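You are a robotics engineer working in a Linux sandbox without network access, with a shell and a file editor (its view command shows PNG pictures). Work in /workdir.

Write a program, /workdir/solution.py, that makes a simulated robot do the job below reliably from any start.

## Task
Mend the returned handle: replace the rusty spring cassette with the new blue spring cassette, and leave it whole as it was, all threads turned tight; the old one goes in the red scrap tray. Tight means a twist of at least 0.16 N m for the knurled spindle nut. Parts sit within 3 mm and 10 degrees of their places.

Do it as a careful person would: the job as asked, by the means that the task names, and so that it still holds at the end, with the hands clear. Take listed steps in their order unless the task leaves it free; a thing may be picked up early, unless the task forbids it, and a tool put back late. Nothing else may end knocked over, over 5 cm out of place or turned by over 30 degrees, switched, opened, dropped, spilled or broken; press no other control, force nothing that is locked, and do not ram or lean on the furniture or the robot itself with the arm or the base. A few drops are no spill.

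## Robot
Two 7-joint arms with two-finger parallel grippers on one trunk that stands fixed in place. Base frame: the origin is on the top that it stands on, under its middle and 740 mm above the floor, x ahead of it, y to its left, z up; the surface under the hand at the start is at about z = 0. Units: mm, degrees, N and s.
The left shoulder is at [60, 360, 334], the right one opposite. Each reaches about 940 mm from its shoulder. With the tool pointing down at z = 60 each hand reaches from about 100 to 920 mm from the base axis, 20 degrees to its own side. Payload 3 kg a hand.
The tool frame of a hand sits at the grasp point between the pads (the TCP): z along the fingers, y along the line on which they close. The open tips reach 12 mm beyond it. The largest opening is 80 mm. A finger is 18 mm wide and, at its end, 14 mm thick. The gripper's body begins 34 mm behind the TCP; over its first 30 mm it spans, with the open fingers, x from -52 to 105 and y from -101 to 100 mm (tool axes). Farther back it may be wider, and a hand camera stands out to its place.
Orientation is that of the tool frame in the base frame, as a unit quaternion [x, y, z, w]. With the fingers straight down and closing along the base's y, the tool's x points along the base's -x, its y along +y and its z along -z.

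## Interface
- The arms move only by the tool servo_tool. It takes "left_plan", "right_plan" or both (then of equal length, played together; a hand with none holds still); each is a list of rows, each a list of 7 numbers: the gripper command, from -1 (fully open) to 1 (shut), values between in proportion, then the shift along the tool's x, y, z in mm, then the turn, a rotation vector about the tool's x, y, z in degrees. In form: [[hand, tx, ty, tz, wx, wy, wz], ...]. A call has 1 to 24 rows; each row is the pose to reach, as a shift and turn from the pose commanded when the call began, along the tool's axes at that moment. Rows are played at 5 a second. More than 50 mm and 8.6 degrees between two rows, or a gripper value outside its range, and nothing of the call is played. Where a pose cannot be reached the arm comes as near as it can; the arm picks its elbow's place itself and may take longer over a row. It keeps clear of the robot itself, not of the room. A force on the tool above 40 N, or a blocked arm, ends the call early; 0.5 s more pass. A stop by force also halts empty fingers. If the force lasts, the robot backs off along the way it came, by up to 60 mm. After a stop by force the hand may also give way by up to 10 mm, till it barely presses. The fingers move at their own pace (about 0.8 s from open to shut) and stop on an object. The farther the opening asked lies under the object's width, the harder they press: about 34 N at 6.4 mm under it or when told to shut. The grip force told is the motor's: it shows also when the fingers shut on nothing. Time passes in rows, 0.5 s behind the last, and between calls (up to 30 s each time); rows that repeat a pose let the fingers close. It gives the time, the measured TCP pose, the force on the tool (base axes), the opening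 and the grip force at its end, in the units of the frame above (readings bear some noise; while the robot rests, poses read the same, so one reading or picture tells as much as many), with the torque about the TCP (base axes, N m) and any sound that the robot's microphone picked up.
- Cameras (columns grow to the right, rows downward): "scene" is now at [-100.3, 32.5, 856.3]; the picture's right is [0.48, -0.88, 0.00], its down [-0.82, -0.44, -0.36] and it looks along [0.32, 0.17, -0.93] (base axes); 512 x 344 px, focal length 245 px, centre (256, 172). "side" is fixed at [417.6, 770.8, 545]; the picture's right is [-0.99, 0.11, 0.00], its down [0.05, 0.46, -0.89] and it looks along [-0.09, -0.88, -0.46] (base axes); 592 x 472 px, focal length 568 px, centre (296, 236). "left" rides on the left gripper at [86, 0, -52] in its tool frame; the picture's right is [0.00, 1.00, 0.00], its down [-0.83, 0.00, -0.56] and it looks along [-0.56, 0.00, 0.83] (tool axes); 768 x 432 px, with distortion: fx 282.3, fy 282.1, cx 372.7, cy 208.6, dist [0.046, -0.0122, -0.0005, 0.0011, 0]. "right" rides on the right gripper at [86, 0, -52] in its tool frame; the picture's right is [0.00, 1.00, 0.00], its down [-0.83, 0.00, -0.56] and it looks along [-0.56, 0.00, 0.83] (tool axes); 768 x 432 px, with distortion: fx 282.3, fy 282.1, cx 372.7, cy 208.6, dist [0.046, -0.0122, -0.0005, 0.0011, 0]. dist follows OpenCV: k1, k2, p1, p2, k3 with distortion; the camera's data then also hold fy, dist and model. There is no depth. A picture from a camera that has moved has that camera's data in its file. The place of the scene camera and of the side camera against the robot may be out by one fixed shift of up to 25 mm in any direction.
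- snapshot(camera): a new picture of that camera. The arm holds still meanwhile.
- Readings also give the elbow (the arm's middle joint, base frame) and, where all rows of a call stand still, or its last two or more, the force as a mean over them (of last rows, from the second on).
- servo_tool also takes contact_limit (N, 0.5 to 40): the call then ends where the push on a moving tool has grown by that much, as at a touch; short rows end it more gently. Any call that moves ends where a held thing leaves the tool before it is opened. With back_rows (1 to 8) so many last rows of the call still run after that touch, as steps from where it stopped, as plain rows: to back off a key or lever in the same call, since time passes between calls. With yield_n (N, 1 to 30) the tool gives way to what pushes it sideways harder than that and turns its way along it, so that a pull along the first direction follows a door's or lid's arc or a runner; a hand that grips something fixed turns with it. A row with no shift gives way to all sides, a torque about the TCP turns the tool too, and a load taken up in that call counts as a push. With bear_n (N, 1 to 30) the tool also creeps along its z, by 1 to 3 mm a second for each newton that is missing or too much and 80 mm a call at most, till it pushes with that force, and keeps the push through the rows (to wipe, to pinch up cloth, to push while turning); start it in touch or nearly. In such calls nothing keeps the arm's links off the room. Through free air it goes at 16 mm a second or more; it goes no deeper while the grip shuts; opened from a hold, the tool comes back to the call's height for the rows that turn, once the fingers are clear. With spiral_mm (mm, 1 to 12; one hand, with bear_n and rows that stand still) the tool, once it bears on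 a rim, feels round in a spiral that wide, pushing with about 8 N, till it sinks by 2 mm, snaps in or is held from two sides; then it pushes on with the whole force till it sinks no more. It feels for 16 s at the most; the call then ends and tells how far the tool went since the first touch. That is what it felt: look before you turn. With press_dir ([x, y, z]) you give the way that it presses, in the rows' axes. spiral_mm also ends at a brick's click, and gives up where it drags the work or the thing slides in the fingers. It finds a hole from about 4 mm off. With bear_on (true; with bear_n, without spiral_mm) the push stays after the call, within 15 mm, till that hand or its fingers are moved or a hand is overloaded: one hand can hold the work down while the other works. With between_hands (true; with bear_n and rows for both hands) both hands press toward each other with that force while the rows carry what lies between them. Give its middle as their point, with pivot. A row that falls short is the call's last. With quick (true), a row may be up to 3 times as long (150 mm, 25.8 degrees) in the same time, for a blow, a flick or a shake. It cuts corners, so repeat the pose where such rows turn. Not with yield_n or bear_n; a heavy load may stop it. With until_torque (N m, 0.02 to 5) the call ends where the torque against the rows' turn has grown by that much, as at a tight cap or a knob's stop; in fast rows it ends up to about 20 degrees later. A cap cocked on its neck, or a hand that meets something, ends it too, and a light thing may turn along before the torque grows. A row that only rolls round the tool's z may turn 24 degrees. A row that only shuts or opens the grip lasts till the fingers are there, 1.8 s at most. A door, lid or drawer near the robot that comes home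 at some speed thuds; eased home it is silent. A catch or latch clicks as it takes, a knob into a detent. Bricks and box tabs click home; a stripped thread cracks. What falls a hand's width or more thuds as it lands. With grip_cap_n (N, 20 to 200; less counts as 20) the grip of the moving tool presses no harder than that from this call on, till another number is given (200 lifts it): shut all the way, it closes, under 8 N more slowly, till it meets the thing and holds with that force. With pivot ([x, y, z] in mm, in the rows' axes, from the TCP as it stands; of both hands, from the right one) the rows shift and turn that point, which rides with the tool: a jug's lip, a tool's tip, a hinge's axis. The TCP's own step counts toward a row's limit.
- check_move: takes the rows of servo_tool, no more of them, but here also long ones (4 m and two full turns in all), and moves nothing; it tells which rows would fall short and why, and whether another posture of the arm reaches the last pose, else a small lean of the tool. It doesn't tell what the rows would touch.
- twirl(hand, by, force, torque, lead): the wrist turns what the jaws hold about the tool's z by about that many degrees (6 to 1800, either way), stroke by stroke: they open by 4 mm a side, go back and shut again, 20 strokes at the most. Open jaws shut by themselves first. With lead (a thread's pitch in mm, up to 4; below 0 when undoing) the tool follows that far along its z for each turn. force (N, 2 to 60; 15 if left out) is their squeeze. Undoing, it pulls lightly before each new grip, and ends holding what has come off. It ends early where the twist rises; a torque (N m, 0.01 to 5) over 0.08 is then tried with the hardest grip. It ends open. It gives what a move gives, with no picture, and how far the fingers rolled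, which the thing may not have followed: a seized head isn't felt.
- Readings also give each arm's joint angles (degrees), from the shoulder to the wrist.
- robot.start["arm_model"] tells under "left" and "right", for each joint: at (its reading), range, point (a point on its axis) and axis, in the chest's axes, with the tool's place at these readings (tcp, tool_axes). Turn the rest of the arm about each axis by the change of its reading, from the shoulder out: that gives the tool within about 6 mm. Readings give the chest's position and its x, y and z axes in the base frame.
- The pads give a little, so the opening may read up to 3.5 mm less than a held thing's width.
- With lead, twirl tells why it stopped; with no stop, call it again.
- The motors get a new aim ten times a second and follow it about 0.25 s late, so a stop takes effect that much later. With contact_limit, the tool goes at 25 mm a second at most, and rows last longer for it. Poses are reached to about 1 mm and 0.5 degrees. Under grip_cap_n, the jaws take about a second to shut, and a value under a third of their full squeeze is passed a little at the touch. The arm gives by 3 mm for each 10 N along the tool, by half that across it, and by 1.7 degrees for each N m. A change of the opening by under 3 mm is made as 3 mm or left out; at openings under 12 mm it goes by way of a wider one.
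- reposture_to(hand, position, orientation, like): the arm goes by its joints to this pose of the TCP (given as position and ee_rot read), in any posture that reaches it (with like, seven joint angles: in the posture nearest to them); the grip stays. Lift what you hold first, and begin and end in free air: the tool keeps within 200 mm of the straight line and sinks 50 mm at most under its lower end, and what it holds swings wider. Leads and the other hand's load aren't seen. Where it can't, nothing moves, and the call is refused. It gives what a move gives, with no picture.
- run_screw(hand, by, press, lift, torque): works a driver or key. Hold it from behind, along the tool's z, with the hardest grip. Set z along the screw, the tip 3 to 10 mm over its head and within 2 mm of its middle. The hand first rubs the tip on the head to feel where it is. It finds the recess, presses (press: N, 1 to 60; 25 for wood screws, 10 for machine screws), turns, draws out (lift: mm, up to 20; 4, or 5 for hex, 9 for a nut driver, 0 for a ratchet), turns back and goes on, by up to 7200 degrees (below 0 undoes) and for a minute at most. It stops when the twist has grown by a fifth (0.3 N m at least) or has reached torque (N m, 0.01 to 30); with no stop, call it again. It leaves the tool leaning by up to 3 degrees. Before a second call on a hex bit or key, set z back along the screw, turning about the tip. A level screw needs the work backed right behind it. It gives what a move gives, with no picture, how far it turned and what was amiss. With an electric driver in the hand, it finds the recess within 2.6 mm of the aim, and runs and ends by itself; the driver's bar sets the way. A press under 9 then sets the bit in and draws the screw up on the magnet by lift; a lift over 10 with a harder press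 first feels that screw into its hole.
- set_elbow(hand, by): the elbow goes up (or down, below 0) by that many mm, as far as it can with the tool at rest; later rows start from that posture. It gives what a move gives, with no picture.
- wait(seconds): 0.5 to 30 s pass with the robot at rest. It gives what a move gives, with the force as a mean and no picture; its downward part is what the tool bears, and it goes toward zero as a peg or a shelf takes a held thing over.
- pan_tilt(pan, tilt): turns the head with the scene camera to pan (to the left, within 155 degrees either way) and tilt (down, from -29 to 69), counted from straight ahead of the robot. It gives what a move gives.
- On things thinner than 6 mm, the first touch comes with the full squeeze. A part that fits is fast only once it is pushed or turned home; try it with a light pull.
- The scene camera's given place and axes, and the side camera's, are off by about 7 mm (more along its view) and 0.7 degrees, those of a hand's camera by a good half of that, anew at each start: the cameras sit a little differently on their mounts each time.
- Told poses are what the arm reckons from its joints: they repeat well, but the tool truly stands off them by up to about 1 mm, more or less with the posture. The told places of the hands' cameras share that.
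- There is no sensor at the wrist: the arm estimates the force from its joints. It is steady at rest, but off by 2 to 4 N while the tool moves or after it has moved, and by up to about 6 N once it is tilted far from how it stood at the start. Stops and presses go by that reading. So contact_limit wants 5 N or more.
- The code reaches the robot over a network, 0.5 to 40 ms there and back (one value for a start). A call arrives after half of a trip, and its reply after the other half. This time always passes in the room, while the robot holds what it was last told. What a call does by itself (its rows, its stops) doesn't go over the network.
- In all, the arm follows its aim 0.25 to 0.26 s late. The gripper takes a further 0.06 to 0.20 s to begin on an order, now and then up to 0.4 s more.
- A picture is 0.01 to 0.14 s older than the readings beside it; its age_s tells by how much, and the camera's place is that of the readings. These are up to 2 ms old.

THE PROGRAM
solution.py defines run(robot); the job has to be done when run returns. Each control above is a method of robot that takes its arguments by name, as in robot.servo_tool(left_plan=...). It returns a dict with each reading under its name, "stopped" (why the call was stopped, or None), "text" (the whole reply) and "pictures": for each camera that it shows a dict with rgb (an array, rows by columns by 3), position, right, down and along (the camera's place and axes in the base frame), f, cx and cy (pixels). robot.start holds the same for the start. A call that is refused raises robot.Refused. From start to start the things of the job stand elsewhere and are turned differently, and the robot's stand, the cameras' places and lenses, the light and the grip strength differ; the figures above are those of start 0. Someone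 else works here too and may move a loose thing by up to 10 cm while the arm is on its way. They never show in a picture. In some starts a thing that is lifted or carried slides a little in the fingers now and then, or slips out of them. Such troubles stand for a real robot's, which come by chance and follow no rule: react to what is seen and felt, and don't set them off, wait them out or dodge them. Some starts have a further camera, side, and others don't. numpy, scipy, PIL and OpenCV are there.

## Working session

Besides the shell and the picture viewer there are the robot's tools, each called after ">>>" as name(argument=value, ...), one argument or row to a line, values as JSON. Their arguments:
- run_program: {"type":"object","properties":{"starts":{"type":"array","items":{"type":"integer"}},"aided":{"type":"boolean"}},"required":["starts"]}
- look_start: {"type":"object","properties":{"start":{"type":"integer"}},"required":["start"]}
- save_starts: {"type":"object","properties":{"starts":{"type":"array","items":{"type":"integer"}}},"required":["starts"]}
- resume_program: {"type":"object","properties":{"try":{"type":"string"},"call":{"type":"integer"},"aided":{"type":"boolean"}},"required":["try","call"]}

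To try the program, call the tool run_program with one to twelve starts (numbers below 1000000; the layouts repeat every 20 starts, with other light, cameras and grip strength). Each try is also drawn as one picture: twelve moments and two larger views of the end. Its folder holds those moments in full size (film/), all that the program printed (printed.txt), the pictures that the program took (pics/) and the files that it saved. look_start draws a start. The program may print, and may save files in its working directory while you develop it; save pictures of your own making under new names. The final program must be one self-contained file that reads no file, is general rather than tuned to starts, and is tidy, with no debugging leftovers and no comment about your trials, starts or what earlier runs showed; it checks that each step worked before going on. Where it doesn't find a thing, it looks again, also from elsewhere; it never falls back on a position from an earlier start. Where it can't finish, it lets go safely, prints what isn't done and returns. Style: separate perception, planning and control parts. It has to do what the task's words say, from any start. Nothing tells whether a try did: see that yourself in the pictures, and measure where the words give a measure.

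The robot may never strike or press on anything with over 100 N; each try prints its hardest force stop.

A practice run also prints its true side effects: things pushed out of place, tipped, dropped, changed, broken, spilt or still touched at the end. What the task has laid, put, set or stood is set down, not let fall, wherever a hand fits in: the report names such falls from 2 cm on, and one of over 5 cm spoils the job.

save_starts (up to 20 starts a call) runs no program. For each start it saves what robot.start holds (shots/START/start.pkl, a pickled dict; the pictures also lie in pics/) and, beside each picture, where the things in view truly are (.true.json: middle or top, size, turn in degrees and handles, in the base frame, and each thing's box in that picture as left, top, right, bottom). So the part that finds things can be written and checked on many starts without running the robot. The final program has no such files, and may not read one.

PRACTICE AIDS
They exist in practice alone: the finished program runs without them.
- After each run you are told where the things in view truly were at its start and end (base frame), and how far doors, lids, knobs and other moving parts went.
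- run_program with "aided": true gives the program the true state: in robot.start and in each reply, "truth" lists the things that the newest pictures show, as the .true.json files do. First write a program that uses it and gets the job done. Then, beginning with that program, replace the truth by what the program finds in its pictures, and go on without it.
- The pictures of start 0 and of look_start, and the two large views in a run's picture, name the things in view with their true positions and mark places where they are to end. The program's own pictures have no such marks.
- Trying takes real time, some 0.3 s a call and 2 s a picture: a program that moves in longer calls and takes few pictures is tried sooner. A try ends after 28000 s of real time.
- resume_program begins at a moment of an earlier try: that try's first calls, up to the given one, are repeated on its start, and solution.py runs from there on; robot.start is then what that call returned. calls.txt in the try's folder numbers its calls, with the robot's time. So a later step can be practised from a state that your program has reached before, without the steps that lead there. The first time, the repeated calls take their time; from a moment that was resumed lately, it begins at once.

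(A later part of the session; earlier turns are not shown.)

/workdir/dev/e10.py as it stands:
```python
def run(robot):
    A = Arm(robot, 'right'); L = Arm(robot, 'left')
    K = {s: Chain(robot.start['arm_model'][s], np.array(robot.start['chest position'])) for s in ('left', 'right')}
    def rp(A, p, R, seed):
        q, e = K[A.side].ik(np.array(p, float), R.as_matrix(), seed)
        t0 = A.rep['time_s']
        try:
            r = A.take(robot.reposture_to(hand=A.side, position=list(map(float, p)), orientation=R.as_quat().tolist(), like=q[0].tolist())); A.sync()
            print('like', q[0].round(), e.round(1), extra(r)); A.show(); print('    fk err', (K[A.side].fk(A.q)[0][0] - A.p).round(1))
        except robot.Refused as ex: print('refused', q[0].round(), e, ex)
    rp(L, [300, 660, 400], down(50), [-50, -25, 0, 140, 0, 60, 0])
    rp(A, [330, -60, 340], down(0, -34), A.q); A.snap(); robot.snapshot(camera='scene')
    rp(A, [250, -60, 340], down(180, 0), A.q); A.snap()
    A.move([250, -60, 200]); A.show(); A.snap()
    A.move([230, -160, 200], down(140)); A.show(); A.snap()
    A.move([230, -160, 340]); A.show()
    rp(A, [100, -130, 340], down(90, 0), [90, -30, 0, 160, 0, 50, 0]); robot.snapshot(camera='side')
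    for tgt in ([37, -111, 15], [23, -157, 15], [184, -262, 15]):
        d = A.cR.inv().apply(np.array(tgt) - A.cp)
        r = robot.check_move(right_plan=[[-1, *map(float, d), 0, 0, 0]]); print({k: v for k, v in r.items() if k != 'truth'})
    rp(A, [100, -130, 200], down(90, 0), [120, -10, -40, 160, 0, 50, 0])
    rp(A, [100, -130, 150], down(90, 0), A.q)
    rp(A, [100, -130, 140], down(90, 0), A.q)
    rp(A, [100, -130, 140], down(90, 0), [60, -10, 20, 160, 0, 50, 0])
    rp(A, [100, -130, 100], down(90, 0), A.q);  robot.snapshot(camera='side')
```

```bash
mkdir -p /workdir/src; cd /workdir; cat > src/a_head.py <<'EOF'
"""Mend the returned handle: swap its rusty spring cassette for the new blue one.

The stack on the square spindle is, from below: spring cassette, stop cam, knurled nut, dust cup.
Units are mm, degrees, N and s. Poses are 4 x 4 matrices in the base frame unless named otherwise.
The file has four parts: what the things look like, perception, planning and control.
"""
import itertools
from dataclasses import dataclass

import cv2
import numpy as np
from scipy.ndimage import gaussian_filter1d
from scipy.optimize import least_squares
from scipy.spatial.transform import Rotation


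class Trouble(Exception):
    """A step could not be done."""


# ======================================================================================
# Poses
# ======================================================================================

def shift(x, y, z):
    pose = np.eye(4)
    pose[:3, 3] = x, y, z
    return pose


def turn(x, y, z):
    pose = np.eye(4)
    pose[:3, :3] = Rotation.from_rotvec([x, y, z], degrees=True).as_matrix()
    return pose


def frame(place, yaw=0.0):
    return shift(*place) @ turn(0, 0, yaw)


def tool_pose(place, yaw, lean=0.0):
    """Fingers down, the camera toward yaw + 180; a lean tips the fingers toward the camera's side."""
    return frame(place, yaw) @ turn(0, 180, 0) @ turn(0, lean, 0)


def raised(pose, height):
    return shift(0, 0, height) @ pose


def inverse(pose):
    return np.linalg.inv(pose)


def carry(pose, points):
    """Points (n, 3) moved by one pose or by a stack of them."""
    return points @ np.swapaxes(pose[..., :3, :3], -1, -2) + pose[..., None, :3, 3]


def heading(pose):
    return float(np.degrees(np.arctan2(pose[1, 0], pose[0, 0])))


def tilt(pose):
    return float(np.degrees(np.arccos(min(1.0, abs(pose[2, 2])))))


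def wrap(angle):
    return (angle + 180.0) % 360.0 - 180.0


def apart(a, b):
    """Level distance between two poses."""
    return float(np.linalg.norm(a[:2, 3] - b[:2, 3]))


def rotation_vector(pose):
    return Rotation.from_matrix(pose[:3, :3]).as_rotvec(degrees=True)


def grid(half_x, half_y, step):
    x, y = np.meshgrid(np.arange(-half_x, half_x + 1e-6, step), np.arange(-half_y, half_y + 1e-6, step))
    return np.c_[x.ravel(), y.ravel(), np.zeros(x.size)]


# ======================================================================================
# The things
# ======================================================================================
# An outline is an array of edge points, one row each: place (3), level outward normal (2), the
# height of the wall under the edge, the colour channel, and whether the inside is higher (1) or
# lower (-1) in that channel, or either (0).

LIGHT, BLUE, YELLOW, RED = range(4)


def ring(radius, z, channel, sign, count, wall=0.0, skip=0.0):
    angle = np.radians(np.linspace(skip, 360 - skip, count, endpoint=bool(skip)))
    c, s = np.cos(angle), np.sin(angle)
    return np.c_[radius * c, radius * s, np.full(count, z), c, s, np.tile([wall, channel, sign], (count, 1))]


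def side(start, end, z, channel, sign, count, wall=0.0):
    """A straight edge with the inside to its left."""
    start, along = np.array(start, float), np.subtract(end, start)
    points = start + np.linspace(0.15, 0.85, count)[:, None] * along
    normal = np.array([along[1], -along[0]]) / np.linalg.norm(along)
    return np.c_[points, np.tile([z, *normal, wall, channel, sign], (count, 1))]


def oblong(x0, x1, y0, y1, z, channel, sign, count, wall=0.0):
    corners = [(x0, y0), (x1, y0), (x1, y1), (x0, y1)]
    return np.vstack([side(corners[i], corners[(i + 1) % 4], z, channel, sign, count, wall) for i in range(4)])


def lug(root, reach, half, z, channel):
    corners = [(root, -half), (reach, -half), (reach, half), (root, half)]
    return np.vstack([side(corners[i], corners[i + 1], z, channel, 1, 6, z) for i in range(3)])


@dataclass(frozen=True, eq=False)
class Part:
    """A loose round part. Its frame is under its middle, with x toward the lug, if it has one."""
    name: str
    radius: float
    height: float
    reach: float          # radius with the lug
    rise: float           # how far above its underside the finger tips take it
    seat: float           # height of its underside in the handle
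    rings: np.ndarray     # the edges that look the same however it is turned
    marks: np.ndarray     # the edges that show how it is turned

    @property
    def keyed(self):
        return len(self.marks) > 0

    @property
    def outline(self):
        return np.vstack([self.rings, self.marks])


def cassette(name, channel):
    rings = np.vstack([ring(18.7, 13, channel, 1, 36, wall=13, skip=18), ring(16.0, 13, channel, -1, 24),
                       ring(7.5, 13, channel, 1, 12)])
    marks = np.vstack([lug(18.7, 24.0, 3.5, 12, channel), oblong(-4.2, 4.2, -4.2, 4.2, 13, channel, -1, 4)])
    return Part(name, 18.7, 13, 24.3, 3.5, 80, rings, marks)


NO_MARKS = np.zeros((0, 8))
NEW = cassette("blue spring cassette", BLUE)
OLD = cassette("rusty spring cassette", RED)
CAM = Part("stop cam", 13.2, 9, 22.5, 1.8, 93, ring(13.2, 8.6, YELLOW, 1, 36, wall=8.2, skip=30),
           np.vstack([lug(13.2, 22.0, 5.0, 7, YELLOW), oblong(-4.25, 4.25, -4.25, 4.25, 9, YELLOW, -1, 5)]))
NUT = Part("spindle nut", 12.8, 12, 13, 1.8, 102,
           np.vstack([ring(12.8, 12, LIGHT, 0, 32, wall=12), ring(3.3, 12, LIGHT, -1, 20)]), NO_MARKS)
CUP = Part("dust cup", 28, 40, 28, 16, 80, ring(28, 39.5, YELLOW, 1, 48, wall=39.5), NO_MARKS)

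# The handle's frame is on the bench under the spindle, with y toward the yellow label.
PLATE_TOP = 80.0
LABEL = oblong(-12, 12, 40, 80, PLATE_TOP, YELLOW, 1, 10)
HOLDER = np.vstack([LABEL, side((-55, 150), (-55, -150), 8, LIGHT, -1, 16, wall=8),
                    side((-55, -150), (55, -150), 8, LIGHT, -1, 6, wall=8),
                    side((55, -150), (55, 150), 8, LIGHT, -1, 16, wall=8),
                    side((55, 150), (-55, 150), 8, LIGHT, -1, 6, wall=8)])
PLATE = np.vstack([LABEL] + [side((32 * s, y * s), (32 * s, (y + 60) * s), PLATE_TOP, LIGHT, 1, 8)
                             for s in (-1, 1) for y in (-92, 32)])
THREAD_PITCH = 1.0
THREAD_TURNS = 6.2
TIGHT = 0.16

TRAY = oblong(-55, 55, -75, 75, 26, RED, 1, 10, wall=26)
TRAY_FLOOR = 4.0

# The leaflet's frame is under the middle of its front edge, with x away from the reader. Its print is
# given as patches (left, right, bottom, top, brightness) on the sloping board.
LEAFLET_SLOPE = turn(0, 30, 0)
LEAFLET_PRINT = [(195, -70, 280, 296, -1), (-62, -192, 48, 90, -1), (-55, -180, 126, 136, -1),
                 (80, 0, 72, 84, -1), (20, -35, 46, 64, -1), (180, 115, 192, 210, -1), (95, -195, 144, 154, -1),
                 (198, 130, 14, 32, -1), (-58, -195, 14, 32, 1), (-58, -195, 102, 118, 1), (95, -45, 14, 30, 1),
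                 (95, -45, 118, 136, 1), (195, 108, 146, 172, 1), (95, -195, 226, 240, 1), (-85, -200, 280, 298, 1)]

EOF
cat > src/b_perception.py <<'EOF'

# ======================================================================================
# Perception
# ======================================================================================

class View:
    """One picture of a hand camera: colour channels, and where points of the room lie in it."""

    def __init__(self, picture, mount_error):
        rgb = picture["rgb"].astype(np.float32)
        middle = rgb[: rgb.shape[0] * 2 // 3].reshape(-1, 3)[::5]
        plain = middle[middle.sum(1) > np.percentile(middle.sum(1), 45)]
        cast = np.median(plain / (plain.mean(1, keepdims=True) + 1), axis=0)
        rgb = cv2.GaussianBlur(rgb / (cast * np.median(plain.mean(1)) + 1), (0, 0), 0.6)
        r, g, b = np.moveaxis(rgb, 2, 0)
        self.rgb = rgb
        self.channels = np.stack([np.sqrt((r + g + b) / 3), b - r, (r + g) / 2 - b, 1.5 * (r - g)], axis=-1)
        axes = np.array([picture["right"], picture["down"], picture["along"]], float).T
        self.told = np.eye(4)
        self.told[:3, :3] = Rotation.from_matrix(axes).as_matrix()
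        self.told[:3, 3] = picture["position"]
        self.lens = picture["f"], picture.get("fy", picture["f"]), picture["cx"], picture["cy"]
        self.distortion = np.array(picture.get("dist", np.zeros(5)), float)
        self.correct(mount_error)

    def correct(self, mount_error):
        self.pose = self.told @ shift(*mount_error[:3]) @ turn(*mount_error[3:])
        self.place = self.pose[:3, 3]

    def project(self, points):
        local = (points - self.place) @ self.pose[:3, :3]
        depth = np.maximum(local[..., 2], 1.0)
        x, y = np.clip(local[..., 0] / depth, -1.6, 1.6), np.clip(local[..., 1] / depth, -1.2, 1.2)
        k1, k2, p1, p2, k3 = self.distortion
        r2 = x * x + y * y
        stretch = 1 + r2 * (k1 + r2 * (k2 + r2 * k3))
        fx, fy, cx, cy = self.lens
        return np.stack([cx + fx * (x * stretch + 2 * p1 * x * y + p2 * (r2 + 2 * x * x)),
                         cy + fy * (y * stretch + 2 * p2 * x * y + p1 * (r2 + 2 * y * y))], axis=-1)

    def inside(self, pixels):
        rows, columns = self.channels.shape[:2]
        u, v = pixels[..., 0], pixels[..., 1]
        return (u >= 1) & (u < columns - 2) & (v >= 1) & (v < rows - 2)

    def sample(self, pixels, channel):
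        """Interpolated values of the given channels; outside the picture those of its border."""
        rows, columns = self.channels.shape[:2]
        u, v = np.clip(pixels[..., 0], 0, columns - 1.001), np.clip(pixels[..., 1], 0, rows - 1.001)
        i, j = v.astype(int), u.astype(int)
        a, b, c = v - i, u - j, self.channels
        return ((c[i, j, channel] * (1 - b) + c[i, j + 1, channel] * b) * (1 - a)
                + (c[i + 1, j, channel] * (1 - b) + c[i + 1, j + 1, channel] * b) * a)

    def pixel_size(self, points):
        return np.linalg.norm(points - self.place, axis=-1) / self.lens[0]

    def seen_edges(self, outline, pose, offsets=0.0):
        """Places and normals of an outline's edges; a wall that faces the camera ends at its foot."""
        normals = outline[:, 3:5] @ pose[:3, :2].T
        points = carry(pose, outline[:, :3]) + offsets
        facing = ((self.place - points) * normals).sum(-1) > 0
        return points - (facing * outline[:, 5])[..., None] * pose[:3, 2], normals


def contrast_scores(view, outline, pose, offsets, width=1.2):
    """How well the outline fits the picture (up to 1) with its pose moved by each of the offsets."""
    channel, sign = outline[:, 6].astype(int), outline[:, 7]
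    scores = []
    for chunk in np.array_split(offsets, len(offsets) // 1500 + 1):
        points, normals = view.seen_edges(outline, pose, chunk[:, None])
        across = normals * np.maximum(width, view.pixel_size(points))[..., None]
        inner, outer = view.project(points - across), view.project(points + across)
        step = view.sample(inner, channel) - view.sample(outer, channel)
        step = np.where(sign == 0, 0.6 * np.abs(step), step * sign)
        scores.append((np.tanh(step / 0.15) * view.inside(outer)).mean(1))
    return np.concatenate(scores)


def best_turn(view, outline, pose, yaws, offsets, width=1.2):
    """The best of the pose's variants, turned by the yaws and moved by the offsets, with its score."""
    table = np.array([contrast_scores(view, outline, pose @ turn(0, 0, yaw), offsets, width) for yaw in yaws])
    i, j = np.unravel_index(table.argmax(), table.shape)
    return shift(*offsets[j]) @ pose @ turn(0, 0, yaws[i]), table[i, j]


def find_edges(view, outline, pose, reach):
    """For each edge point: the pixel of the strongest fitting edge across it, its normal, its strength."""
    points, normals = view.seen_edges(outline, pose)
    pixels = view.project(points)
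    along = view.project(points + 0.5 * np.cross(pose[:3, 2], normals)) - pixels
    across = np.c_[-along[:, 1], along[:, 0]] / (np.linalg.norm(along, axis=1, keepdims=True) + 1e-9)
    across *= np.sign(((view.project(points + 0.5 * normals) - pixels) * across).sum(1))[:, None]
    steps = np.arange(-reach - 3, reach + 3.01, 0.25)
    profile = view.sample(pixels[:, None] + steps[:, None] * across[:, None], outline[:, 6:7].astype(int))
    fall = -gaussian_filter1d(profile, 2.5, axis=1, order=1, mode="nearest") * 12
    fall = np.where(outline[:, 7:8] == 0, np.abs(fall), fall * outline[:, 7:8])
    peak = (fall > np.roll(fall, 1, 1)) & (fall >= np.roll(fall, -1, 1)) & (np.abs(steps) <= reach)
    best = np.argmax(fall * peak * (1 - 0.4 * (steps / reach) ** 2), axis=1).clip(1, len(steps) - 2)
    before, strength, after = (fall[np.arange(len(best)), best + k] for k in (-1, 0, 1))
    place = steps[best] + 0.125 * (before - after) / np.minimum(before - 2 * strength + after, -1e-9)
    found = peak[np.arange(len(best)), best] & view.inside(pixels)
    return pixels + np.where(found, place, 0)[:, None] * across, across, np.where(found, strength, 0)


def fit_edges(views, outline, pose_of, spread, reaches=(3, 2, 1.5), faint=0.04):
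    """Fit parameters, each expected within its spread of zero, so that the outline lies on the edges.

    Returns the parameters and the share of the outline that then lies on an edge.
    """
    spread = np.array(spread, float)
    values = np.zeros(len(spread))

    def misses(values):
        pose = pose_of(values)
        return np.concatenate([((view.project(view.seen_edges(outline, pose)[0]) - pixels) * across).sum(1)
                               for view, (pixels, across, _) in zip(views, edges)])

    for reach in reaches:
        pose = pose_of(values)
        edges = [find_edges(view, outline, pose, reach) for view in views]
        strength = np.concatenate([edge[2] for edge in edges])
        weight = np.clip(strength / (3 * faint), 0, 1) * (strength > faint)
        scale = reach / 4

        def residuals(values):
            miss = misses(values)
            return np.r_[weight * np.sign(miss) * np.sqrt(np.log1p((miss / scale) ** 2)), values / spread]

        values = least_squares(residuals, values, x_scale=spread, max_nfev=25).x
    return values, float(np.mean((np.abs(misses(values)) < 1.0) & (strength > faint)))


def fit_level(views, outline, pose, **options):
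    """Refine the place and yaw of a thing whose height is known."""
    def pose_of(v):
        return shift(v[0], v[1], v[2]) @ pose @ turn(0, 0, v[3])

    values, share = fit_edges(views, outline, pose_of, (5, 5, 0.3, 10), **options)
    return pose_of(values), share


def peaks(offsets, scores, count, spacing):
    """The best few offsets that lie apart from one another."""
    scores, chosen = scores.copy(), []
    while len(chosen) < count and np.isfinite(scores.max()):
        chosen.append(offsets[scores.argmax()])
        scores[np.linalg.norm(offsets - chosen[-1], axis=1) < spacing] = -np.inf
    return chosen


def find_part(view, part, near, span, allowed=None):
    """The part's pose, standing at the height of the pose near and within span of it, and the fit's share."""
    step = float(np.clip(view.pixel_size(near[:3, 3]) * 1.5, 1.2, 2.2))
    offsets = grid(span, span, step)
    offsets = offsets[view.inside(view.project(near[:3, 3] + offsets + [0, 0, part.height]))]
    if allowed is not None and len(offsets):
        offsets = offsets[allowed(near[:3, 3] + offsets)]
    if not len(offsets):
        return near, 0.0
    scores = contrast_scores(view, part.rings[::2], near, offsets)
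    yaws = np.arange(0, 360, 6.0) if part.keyed else [0.0]
    tries = [best_turn(view, part.outline, shift(*offset) @ near, yaws, grid(step, step, step / 2))
             for offset in peaks(offsets, scores, 3, part.radius / 2)]
    pose, score = max(tries, key=lambda found: found[1])
    pose, share = fit_level([view], part.outline, pose, faint=0.02 if part is CUP else 0.04)
    return pose, share


def colour_blobs(view, channel, least, height, area_range):
    """Level patches of a colour at a height, of about the given area, as poses with y along their length."""
    colour = view.channels[..., channel] / (view.rgb.mean(-1) + 0.15)
    mask = cv2.morphologyEx((colour > least).astype(np.uint8), cv2.MORPH_CLOSE, np.ones((3, 3), np.uint8))
    fx, fy, cx, cy = view.lens
    matrix = np.array([[fx, 0, cx], [0, fy, cy], [0, 0, 1.0]])
    found = []
    for contour in cv2.findContours(mask, cv2.RETR_EXTERNAL, cv2.CHAIN_APPROX_SIMPLE)[0]:
        flat = cv2.undistortPoints(contour.astype(np.float64), matrix, view.distortion)[:, 0]
        rays = np.c_[flat, np.ones(len(flat))] @ view.pose[:3, :3].T
        if len(rays) < 4 or rays[:, 2].max() > -0.2:
            continue
        points = view.place + rays * ((height - view.place[2]) / rays[:, 2:])
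        (x, y), (width, length), angle = cv2.minAreaRect(points[:, :2].astype(np.float32))
        if area_range[0] < width * length < area_range[1]:
            found.append(frame((x, y, 0), wrap(2 * (angle + (90 if width > length else 0))) / 2))
    return found


def find_handle(view):
    """The handle in its holder, found by its yellow label; None if it isn't seen."""
    tries = [best_turn(view, HOLDER, label @ turn(0, 0, way + yaw) @ shift(0, -60, 0), [0.0], grid(4, 4, 2), 3.0)
             for label in colour_blobs(view, YELLOW, 0.45, PLATE_TOP, (550, 1400))
             for way in (0, 180) for yaw in np.arange(-8, 9, 2.0)]
    if not tries:
        return None
    pose, score = max(tries, key=lambda found: found[1])
    return fit_level([view], HOLDER, pose)[0] if score > 0.5 else None


def find_tray(view):
    """The red tray; None if it isn't seen whole."""
    tries = [fit_level([view], TRAY, tray, reaches=(10, 5, 2.5))
             for tray in colour_blobs(view, RED, 0.6, 20, (13000, 26000))]
    pose, share = max(tries, key=lambda found: found[1], default=(None, 0))
    return pose if share > 0.4 else None


def find_leaflet(views, handle):
    """The leaflet that stands behind the handle, found by its print; None if it isn't seen."""
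    patches = [(np.c_[np.zeros(14), np.tile(np.linspace(left, right, 7), 2), np.repeat([bottom + 2, top - 2], 7)],
                np.full(14, shade)) for left, right, bottom, top, shade in LEAFLET_PRINT]
    spots = carry(LEAFLET_SLOPE, np.vstack([patch[0] for patch in patches]))
    shades = np.concatenate([patch[1] for patch in patches])

    def scores(pose, offsets):
        total = 0.0
        for view in views:
            pixels = view.project(carry(pose, spots) + offsets[:, None])
            seen = view.inside(pixels)
            light = np.minimum(view.sample(pixels, LIGHT), 1.1)
            count = seen.sum(1, keepdims=True) + 1e-6
            light = (light - (light * seen).sum(1, keepdims=True) / count) * seen
            total = total + (light * shades).sum(1) / np.sqrt(((light ** 2).sum(1) + 0.3) * len(shades))
        return total / len(views)

    pose, score = handle @ shift(200, 0, 0), 0.0
    for offsets, yaws in ((grid(144, 240, 12), np.arange(-32, 33, 4)), (grid(12, 12, 3), np.arange(-4, 5))):
        table = np.array([scores(pose @ turn(0, 0, yaw), offsets) for yaw in yaws])
        i, j = np.unravel_index(table.argmax(), table.shape)
        pose, score = shift(*offsets[j]) @ pose @ turn(0, 0, yaws[i]), table[i, j]
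    return pose if score > 0.35 else None


def calibrate(views, handle):
    """From close views of the handle from several sides: the camera's mount error and the handle's pose."""
    corners = []
    for view in views:
        labels = colour_blobs(view, YELLOW, 0.45, PLATE_TOP, (700, 1300))
        labels = [label for label in labels if apart(label, handle @ shift(0, 60, 0)) < 25]
        if labels:
            corners.append((view, view.project(labels[0][:3, 3] + [0, 0, PLATE_TOP])))
    if len(corners) < 3:
        return None
    views = [view for view, _ in corners]
    spread = np.array([4, 4, 4, 0.4, 0.4, 0.4, 10, 10, 0.3, 2])

    def pose_of(values):
        for view in views:
            view.correct(values[:6])
        return shift(*values[6:9]) @ handle @ turn(0, 0, values[9])

    def label_misses(values):
        middle = (pose_of(values) @ shift(0, 60, PLATE_TOP))[:3, 3]
        return np.r_[np.concatenate([view.project(middle) - pixel for view, pixel in corners]), values / spread]

    rough = least_squares(label_misses, np.zeros(10)).x
    values, share = fit_edges(views, PLATE, lambda values: pose_of(rough + values), spread, reaches=(6, 3, 2, 1.5))
    return (rough + values)[:6], pose_of(rough + values), share

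EOF
cat > dev/tp.py <<'EOF'
import sys, json, glob, time
exec(open('/workdir/src/a_head.py').read() + open('/workdir/src/b_perception.py').read())
np.set_printoptions(suppress=True, linewidth=200, precision=2)
def load(f):
    d = json.load(open(f[:-4] + '.json')); d['rgb'] = cv2.imread(f)[:, :, ::-1].copy(); return d
def xyz(p): return None if p is None else np.r_[p[:3, 3], heading(p)].round(2)
def overlay(view, outline, pose, k=4, half=70):
    pts = view.project(view.seen_edges(outline, pose)[0]); c = pts.mean(0).astype(int)
    im = np.clip(255 * (view.rgb / 1.3) ** .7, 0, 255).astype(np.uint8)
    im = cv2.copyMakeBorder(im, 400, 400, 400, 400, 0); c = np.clip(c, -200, 900)
    im = cv2.resize(im[c[1] + 400 - half:c[1] + 400 + half, c[0] + 400 - half:c[0] + 400 + half], None, fx=k, fy=k, interpolation=cv2.INTER_CUBIC)
    for p in pts: cv2.circle(im, tuple(((p - c + half + .5) * k - .5).round().astype(int).tolist()), 1, (0, 255, 0), -1)
    return im
def sheet(ims, cols, out='v/a.png'):
    h = max(i.shape[0] for i in ims); w = max(i.shape[1] for i in ims)
    W = np.zeros((h * ((len(ims) + cols - 1) // cols), w * cols, 3), np.uint8)
    for n, i in enumerate(ims): W[n // cols * h:n // cols * h + i.shape[0], n % cols * w:n % cols * w + i.shape[1]] = i
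    cv2.imwrite('/workdir/' + out, W[:, :, ::-1])
EOF
cat > dev/t1.py <<'EOF'
exec(open('/workdir/dev/tp.py').read())
Z = np.zeros(6)
v = View(load('runs/012_start1/pics/003_right.png'), Z); t = time.time()
h = find_handle(v); print('handle', xyz(h), time.time() - t)
print('tray', xyz(find_tray(v)), time.time() - t)
print('leaf', xyz(find_leaflet([v, View(load('runs/002_start1/pics/003_right.png'), Z)], h)), time.time() - t)
p, s = find_part(v, NEW, h, 420); print('new', xyz(p), s, time.time() - t)
fs = ['runs/002_start1/pics/014_right.png', 'runs/002_start1/pics/012_right.png', 'runs/004_start1/pics/030_right.png', 'runs/004_start1/pics/021_right.png', 'runs/004_start1/pics/039_right.png', 'runs/006_start1/pics/053_right.png']
fix, h, s = calibrate([View(load(f), Z) for f in fs], h); print(fix, xyz(h), s, time.time() - t)
ims = []
for f, part, near in [('002_start1/pics/022', NEW, (358, -275, 0)), ('002_start1/pics/020', NEW, (358, -275, 0)), ('002_start1/pics/018', NEW, (358, -275, 0)), ('002_start1/pics/014', CUP, (300, -20, 80)),
    ('004_start1/pics/019', NUT, (300, -20, 102)), ('004_start1/pics/027', NUT, (300, -20, 102)), ('006_start1/pics/064', NUT, (300, 38, 80)), ('006_start1/pics/064', CAM, (300, -20, 93)),
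    ('006_start1/pics/075', OLD, (300, -20, 80)), ('006_start1/pics/087', CAM, (300, -78, 80)), ('006_start1/pics/075', CAM, (300, -20, 131.3)), ('006_start1/pics/094', OLD, (300, -20, 129.6))]:
    v = View(load('runs/%s_right.png' % f), fix); t = time.time()
    p, s = find_part(v, part, frame(near), 15); print(f, part.name, xyz(p), round(s, 2), round(time.time() - t, 2)); ims.append(overlay(v, part.outline, p, 2.5, 80))
sheet(ims, 4)
EOF
python3 dev/t1.py
```

```text
handle [299.11 -21.11  -0.39   0.28] 0.04137086868286133
tray [288.2  254.53  -0.19   0.25] 0.06845760345458984
leaf [445.11  18.88  -0.39  10.28] 0.864922046661377
new [ 356.7  -272.79   -0.46  -49.01] 0.8490566037735849 1.6131930351257324
[-0.22  1.66 -3.23  0.37  0.14  0.54] [299.85 -19.54  -1.04  -0.35] 0.8171296296296297 2.0796780586242676
002_start1/pics/022 blue spring cassette [ 356.63 -272.81   -0.17  -48.29] 0.84 0.13
002_start1/pics/020 blue spring cassette [ 356.66 -273.     -0.6   -48.3 ] 0.93 0.12
002_start1/pics/018 blue spring cassette [ 355.96 -273.47   -0.03  -48.78] 0.91 0.11
002_start1/pics/014 dust cup [297.   -19.38  79.96  -8.78] 0.38 0.04
004_start1/pics/019 spindle nut [299.32 -19.79 101.94 -12.2 ] 0.94 0.03
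004_start1/pics/027 spindle nut [300.15 -20.82 101.93  13.07] 0.81 0.03
006_start1/pics/064 spindle nut [300.57  36.91  80.02   4.83] 0.81 0.04
006_start1/pics/064 stop cam [300.16 -20.38  93.06  90.08] 0.78 0.1
006_start1/pics/075 rusty spring cassette [300.46 -19.81  80.02 -89.75] 0.74 0.13
006_start1/pics/087 stop cam [299.25 -78.35  79.88  89.7 ] 0.86 0.11
006_start1/pics/075 stop cam [299.42 -19.32 131.04  89.89] 0.73 0.1
006_start1/pics/094 rusty spring cassette [299.54 -20.19 128.77 -89.93] 0.5 0.15
```

View /workdir/v/a.png

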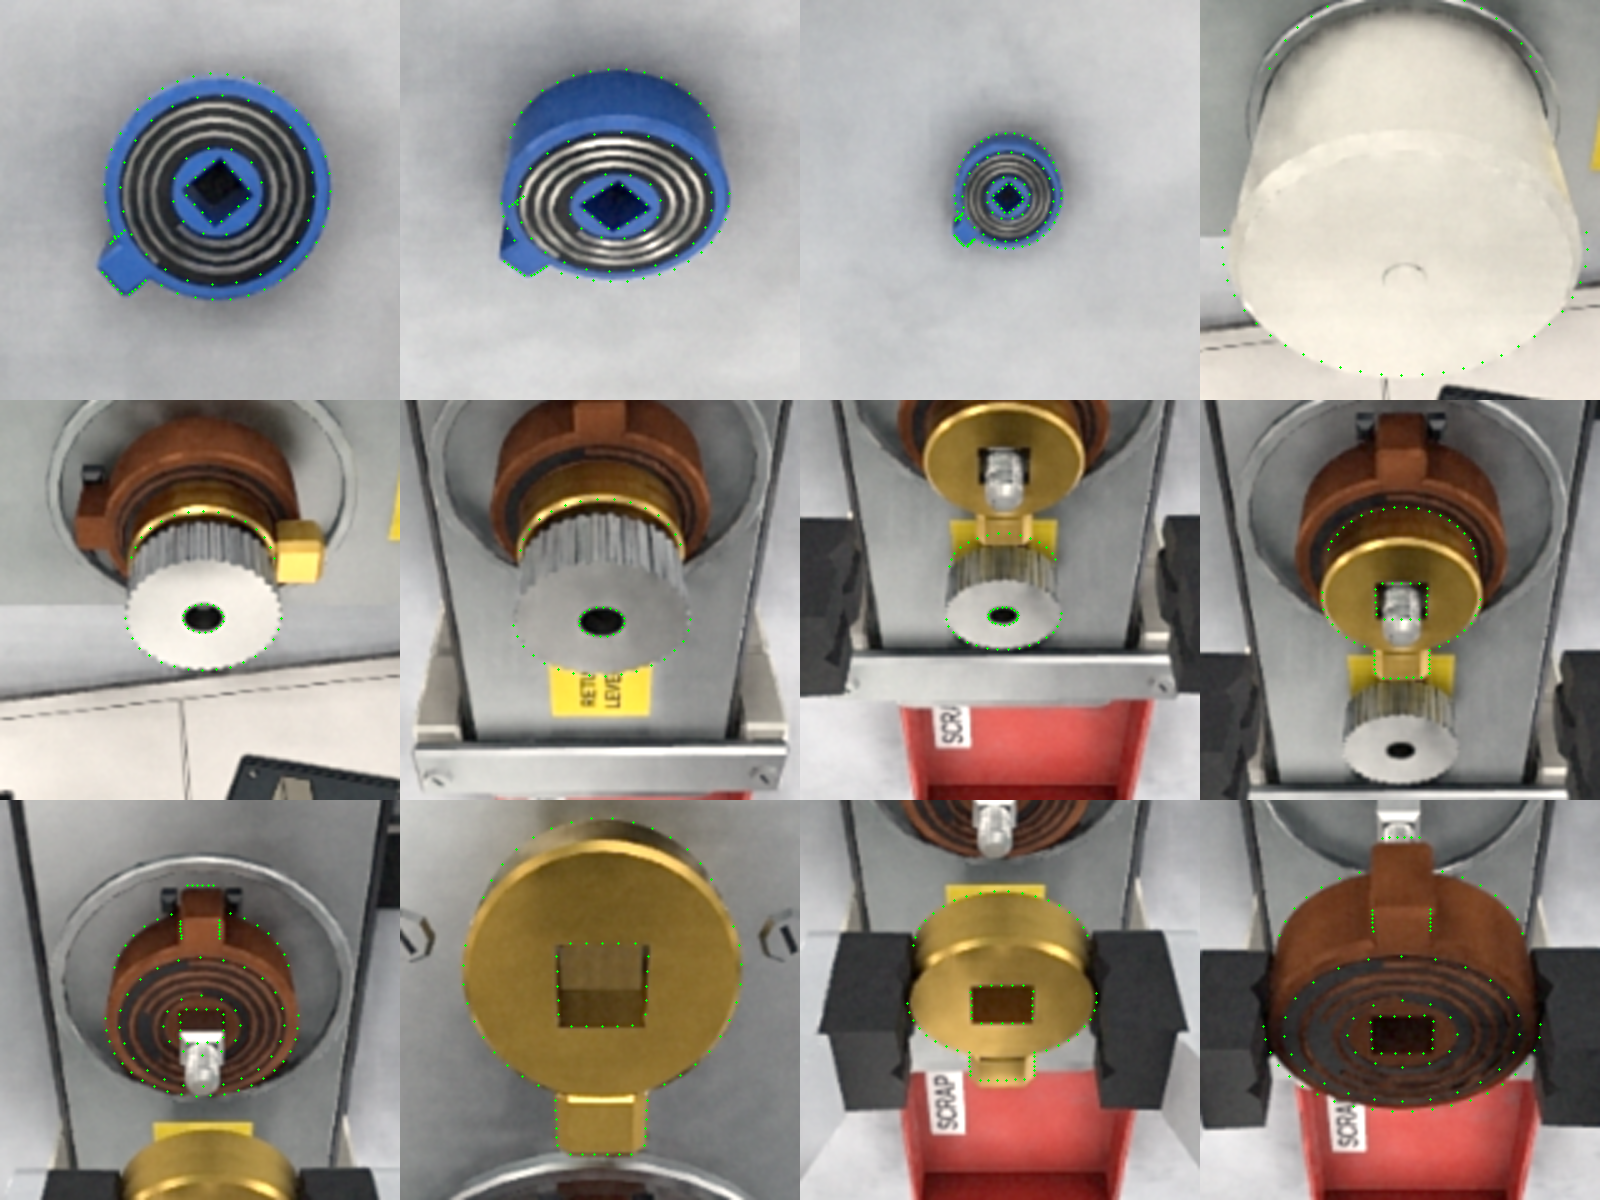

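```bash
cd /workdir; ls; ls dev src runs; cat src/a_head.py
```

```text
dev
pics
runs
shots
solution.py
src
start0
v
dev:
ba.py
base.py
e1.py
e10.py
e11.py
e2.py
e3.py
e4.py
e5.py
e6.py
e7.py
e8.py
e9.py
fix1.npy
kin.py
m2.py
m3.py
m4.py
meas.py
mont.py
t1.py
tp.py

runs:
002_start1
003_start1
004_start1
005_start1
006_start1
007_start1
008_start1
009_start1
010_start1
011_start1
012_start1
013_start1

src:
a_head.py
b_perception.py
"""Mend the returned handle: swap its rusty spring cassette for the new blue one.

The stack on the square spindle is, from below: spring cassette, stop cam, knurled nut, dust cup.
Units are mm, degrees, N and s. Poses are 4 x 4 matrices in the base frame unless named otherwise.
The file has four parts: what the things look like, perception, planning and control.
"""
import itertools
from dataclasses import dataclass

import cv2
import numpy as np
from scipy.ndimage import gaussian_filter1d
from scipy.optimize import least_squares
from scipy.spatial.transform import Rotation


class Trouble(Exception):
    """A step could not be done."""


# ======================================================================================
# Poses
# ======================================================================================

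def shift(x, y, z):
    pose = np.eye(4)
    pose[:3, 3] = x, y, z
    return pose


def turn(x, y, z):
    pose = np.eye(4)
    pose[:3, :3] = Rotation.from_rotvec([x, y, z], degrees=True).as_matrix()
    return pose


def frame(place, yaw=0.0):
    return shift(*place) @ turn(0, 0, yaw)


def tool_pose(place, yaw, lean=0.0):
    """Fingers down, the camera toward yaw + 180; a lean tips the fingers toward the camera's side."""
    return frame(place, yaw) @ turn(0, 180, 0) @ turn(0, lean, 0)


def raised(pose, height):
    return shift(0, 0, height) @ pose


def inverse(pose):
    return np.linalg.inv(pose)


def carry(pose, points):
    """Points (n, 3) moved by one pose or by a stack of them."""
    return points @ np.swapaxes(pose[..., :3, :3], -1, -2) + pose[..., None, :3, 3]


def heading(pose):
    return float(np.degrees(np.arctan2(pose[1, 0], pose[0, 0])))


def tilt(pose):
    return float(np.degrees(np.arccos(min(1.0, abs(pose[2, 2])))))


def wrap(angle):
    return (angle + 180.0) % 360.0 - 180.0


def apart(a, b):
    """Level distance between two poses."""
    return float(np.linalg.norm(a[:2, 3] - b[:2, 3]))


def rotation_vector(pose):
    return Rotation.from_matrix(pose[:3, :3]).as_rotvec(degrees=True)


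def grid(half_x, half_y, step):
    x, y = np.meshgrid(np.arange(-half_x, half_x + 1e-6, step), np.arange(-half_y, half_y + 1e-6, step))
    return np.c_[x.ravel(), y.ravel(), np.zeros(x.size)]


# ======================================================================================
# The things
# ======================================================================================
# An outline is an array of edge points, one row each: place (3), level outward normal (2), the
# height of the wall under the edge, the colour channel, and whether the inside is higher (1) or
# lower (-1) in that channel, or either (0).

LIGHT, BLUE, YELLOW, RED = range(4)


def ring(radius, z, channel, sign, count, wall=0.0, skip=0.0):
    angle = np.radians(np.linspace(skip, 360 - skip, count, endpoint=bool(skip)))
    c, s = np.cos(angle), np.sin(angle)
    return np.c_[radius * c, radius * s, np.full(count, z), c, s, np.tile([wall, channel, sign], (count, 1))]


def side(start, end, z, channel, sign, count, wall=0.0):
    """A straight edge with the inside to its left."""
    start, along = np.array(start, float), np.subtract(end, start)
    points = start + np.linspace(0.15, 0.85, count)[:, None] * along
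    normal = np.array([along[1], -along[0]]) / np.linalg.norm(along)
    return np.c_[points, np.tile([z, *normal, wall, channel, sign], (count, 1))]


def oblong(x0, x1, y0, y1, z, channel, sign, count, wall=0.0):
    corners = [(x0, y0), (x1, y0), (x1, y1), (x0, y1)]
    return np.vstack([side(corners[i], corners[(i + 1) % 4], z, channel, sign, count, wall) for i in range(4)])


def lug(root, reach, half, z, channel):
    corners = [(root, -half), (reach, -half), (reach, half), (root, half)]
    return np.vstack([side(corners[i], corners[i + 1], z, channel, 1, 6, z) for i in range(3)])


@dataclass(frozen=True, eq=False)
class Part:
    """A loose round part. Its frame is under its middle, with x toward the lug, if it has one."""
    name: str
    radius: float
    height: float
    reach: float          # radius with the lug
    rise: float           # how far above its underside the finger tips take it
    seat: float           # height of its underside in the handle
    rings: np.ndarray     # the edges that look the same however it is turned
    marks: np.ndarray     # the edges that show how it is turned

    @property
    def keyed(self):
        return len(self.marks) > 0

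    @property
    def outline(self):
        return np.vstack([self.rings, self.marks])


def cassette(name, channel):
    rings = np.vstack([ring(18.7, 13, channel, 1, 36, wall=13, skip=18), ring(16.0, 13, channel, -1, 24),
                       ring(7.5, 13, channel, 1, 12)])
    marks = np.vstack([lug(18.7, 24.0, 3.5, 12, channel), oblong(-4.2, 4.2, -4.2, 4.2, 13, channel, -1, 4)])
    return Part(name, 18.7, 13, 24.3, 3.5, 80, rings, marks)


NO_MARKS = np.zeros((0, 8))
NEW = cassette("blue spring cassette", BLUE)
OLD = cassette("rusty spring cassette", RED)
CAM = Part("stop cam", 13.2, 9, 22.5, 1.8, 93, ring(13.2, 8.6, YELLOW, 1, 36, wall=8.2, skip=30),
           np.vstack([lug(13.2, 22.0, 5.0, 7, YELLOW), oblong(-4.25, 4.25, -4.25, 4.25, 9, YELLOW, -1, 5)]))
NUT = Part("spindle nut", 12.8, 12, 13, 1.8, 102,
           np.vstack([ring(12.8, 12, LIGHT, 0, 32, wall=12), ring(3.3, 12, LIGHT, -1, 20)]), NO_MARKS)
CUP = Part("dust cup", 28, 40, 28, 16, 80, ring(28, 39.5, YELLOW, 1, 48, wall=39.5), NO_MARKS)

# The handle's frame is on the bench under the spindle, with y toward the yellow label.
PLATE_TOP = 80.0
LABEL = oblong(-12, 12, 40, 80, PLATE_TOP, YELLOW, 1, 10)
HOLDER = np.vstack([LABEL, side((-55, 150), (-55, -150), 8, LIGHT, -1, 16, wall=8),
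                    side((-55, -150), (55, -150), 8, LIGHT, -1, 6, wall=8),
                    side((55, -150), (55, 150), 8, LIGHT, -1, 16, wall=8),
                    side((55, 150), (-55, 150), 8, LIGHT, -1, 6, wall=8)])
PLATE = np.vstack([LABEL] + [side((32 * s, y * s), (32 * s, (y + 60) * s), PLATE_TOP, LIGHT, 1, 8)
                             for s in (-1, 1) for y in (-92, 32)])
THREAD_PITCH = 1.0
THREAD_TURNS = 6.2
TIGHT = 0.16

TRAY = oblong(-55, 55, -75, 75, 26, RED, 1, 10, wall=26)
TRAY_FLOOR = 4.0

# The leaflet's frame is under the middle of its front edge, with x away from the reader. Its print is
# given as patches (left, right, bottom, top, brightness) on the sloping board.
LEAFLET_SLOPE = turn(0, 30, 0)
LEAFLET_PRINT = [(195, -70, 280, 296, -1), (-62, -192, 48, 90, -1), (-55, -180, 126, 136, -1),
                 (80, 0, 72, 84, -1), (20, -35, 46, 64, -1), (180, 115, 192, 210, -1), (95, -195, 144, 154, -1),
                 (198, 130, 14, 32, -1), (-58, -195, 14, 32, 1), (-58, -195, 102, 118, 1), (95, -45, 14, 30, 1),
                 (95, -45, 118, 136, 1), (195, 108, 146, 172, 1), (95, -195, 226, 240, 1), (-85, -200, 280, 298, 1)]
```

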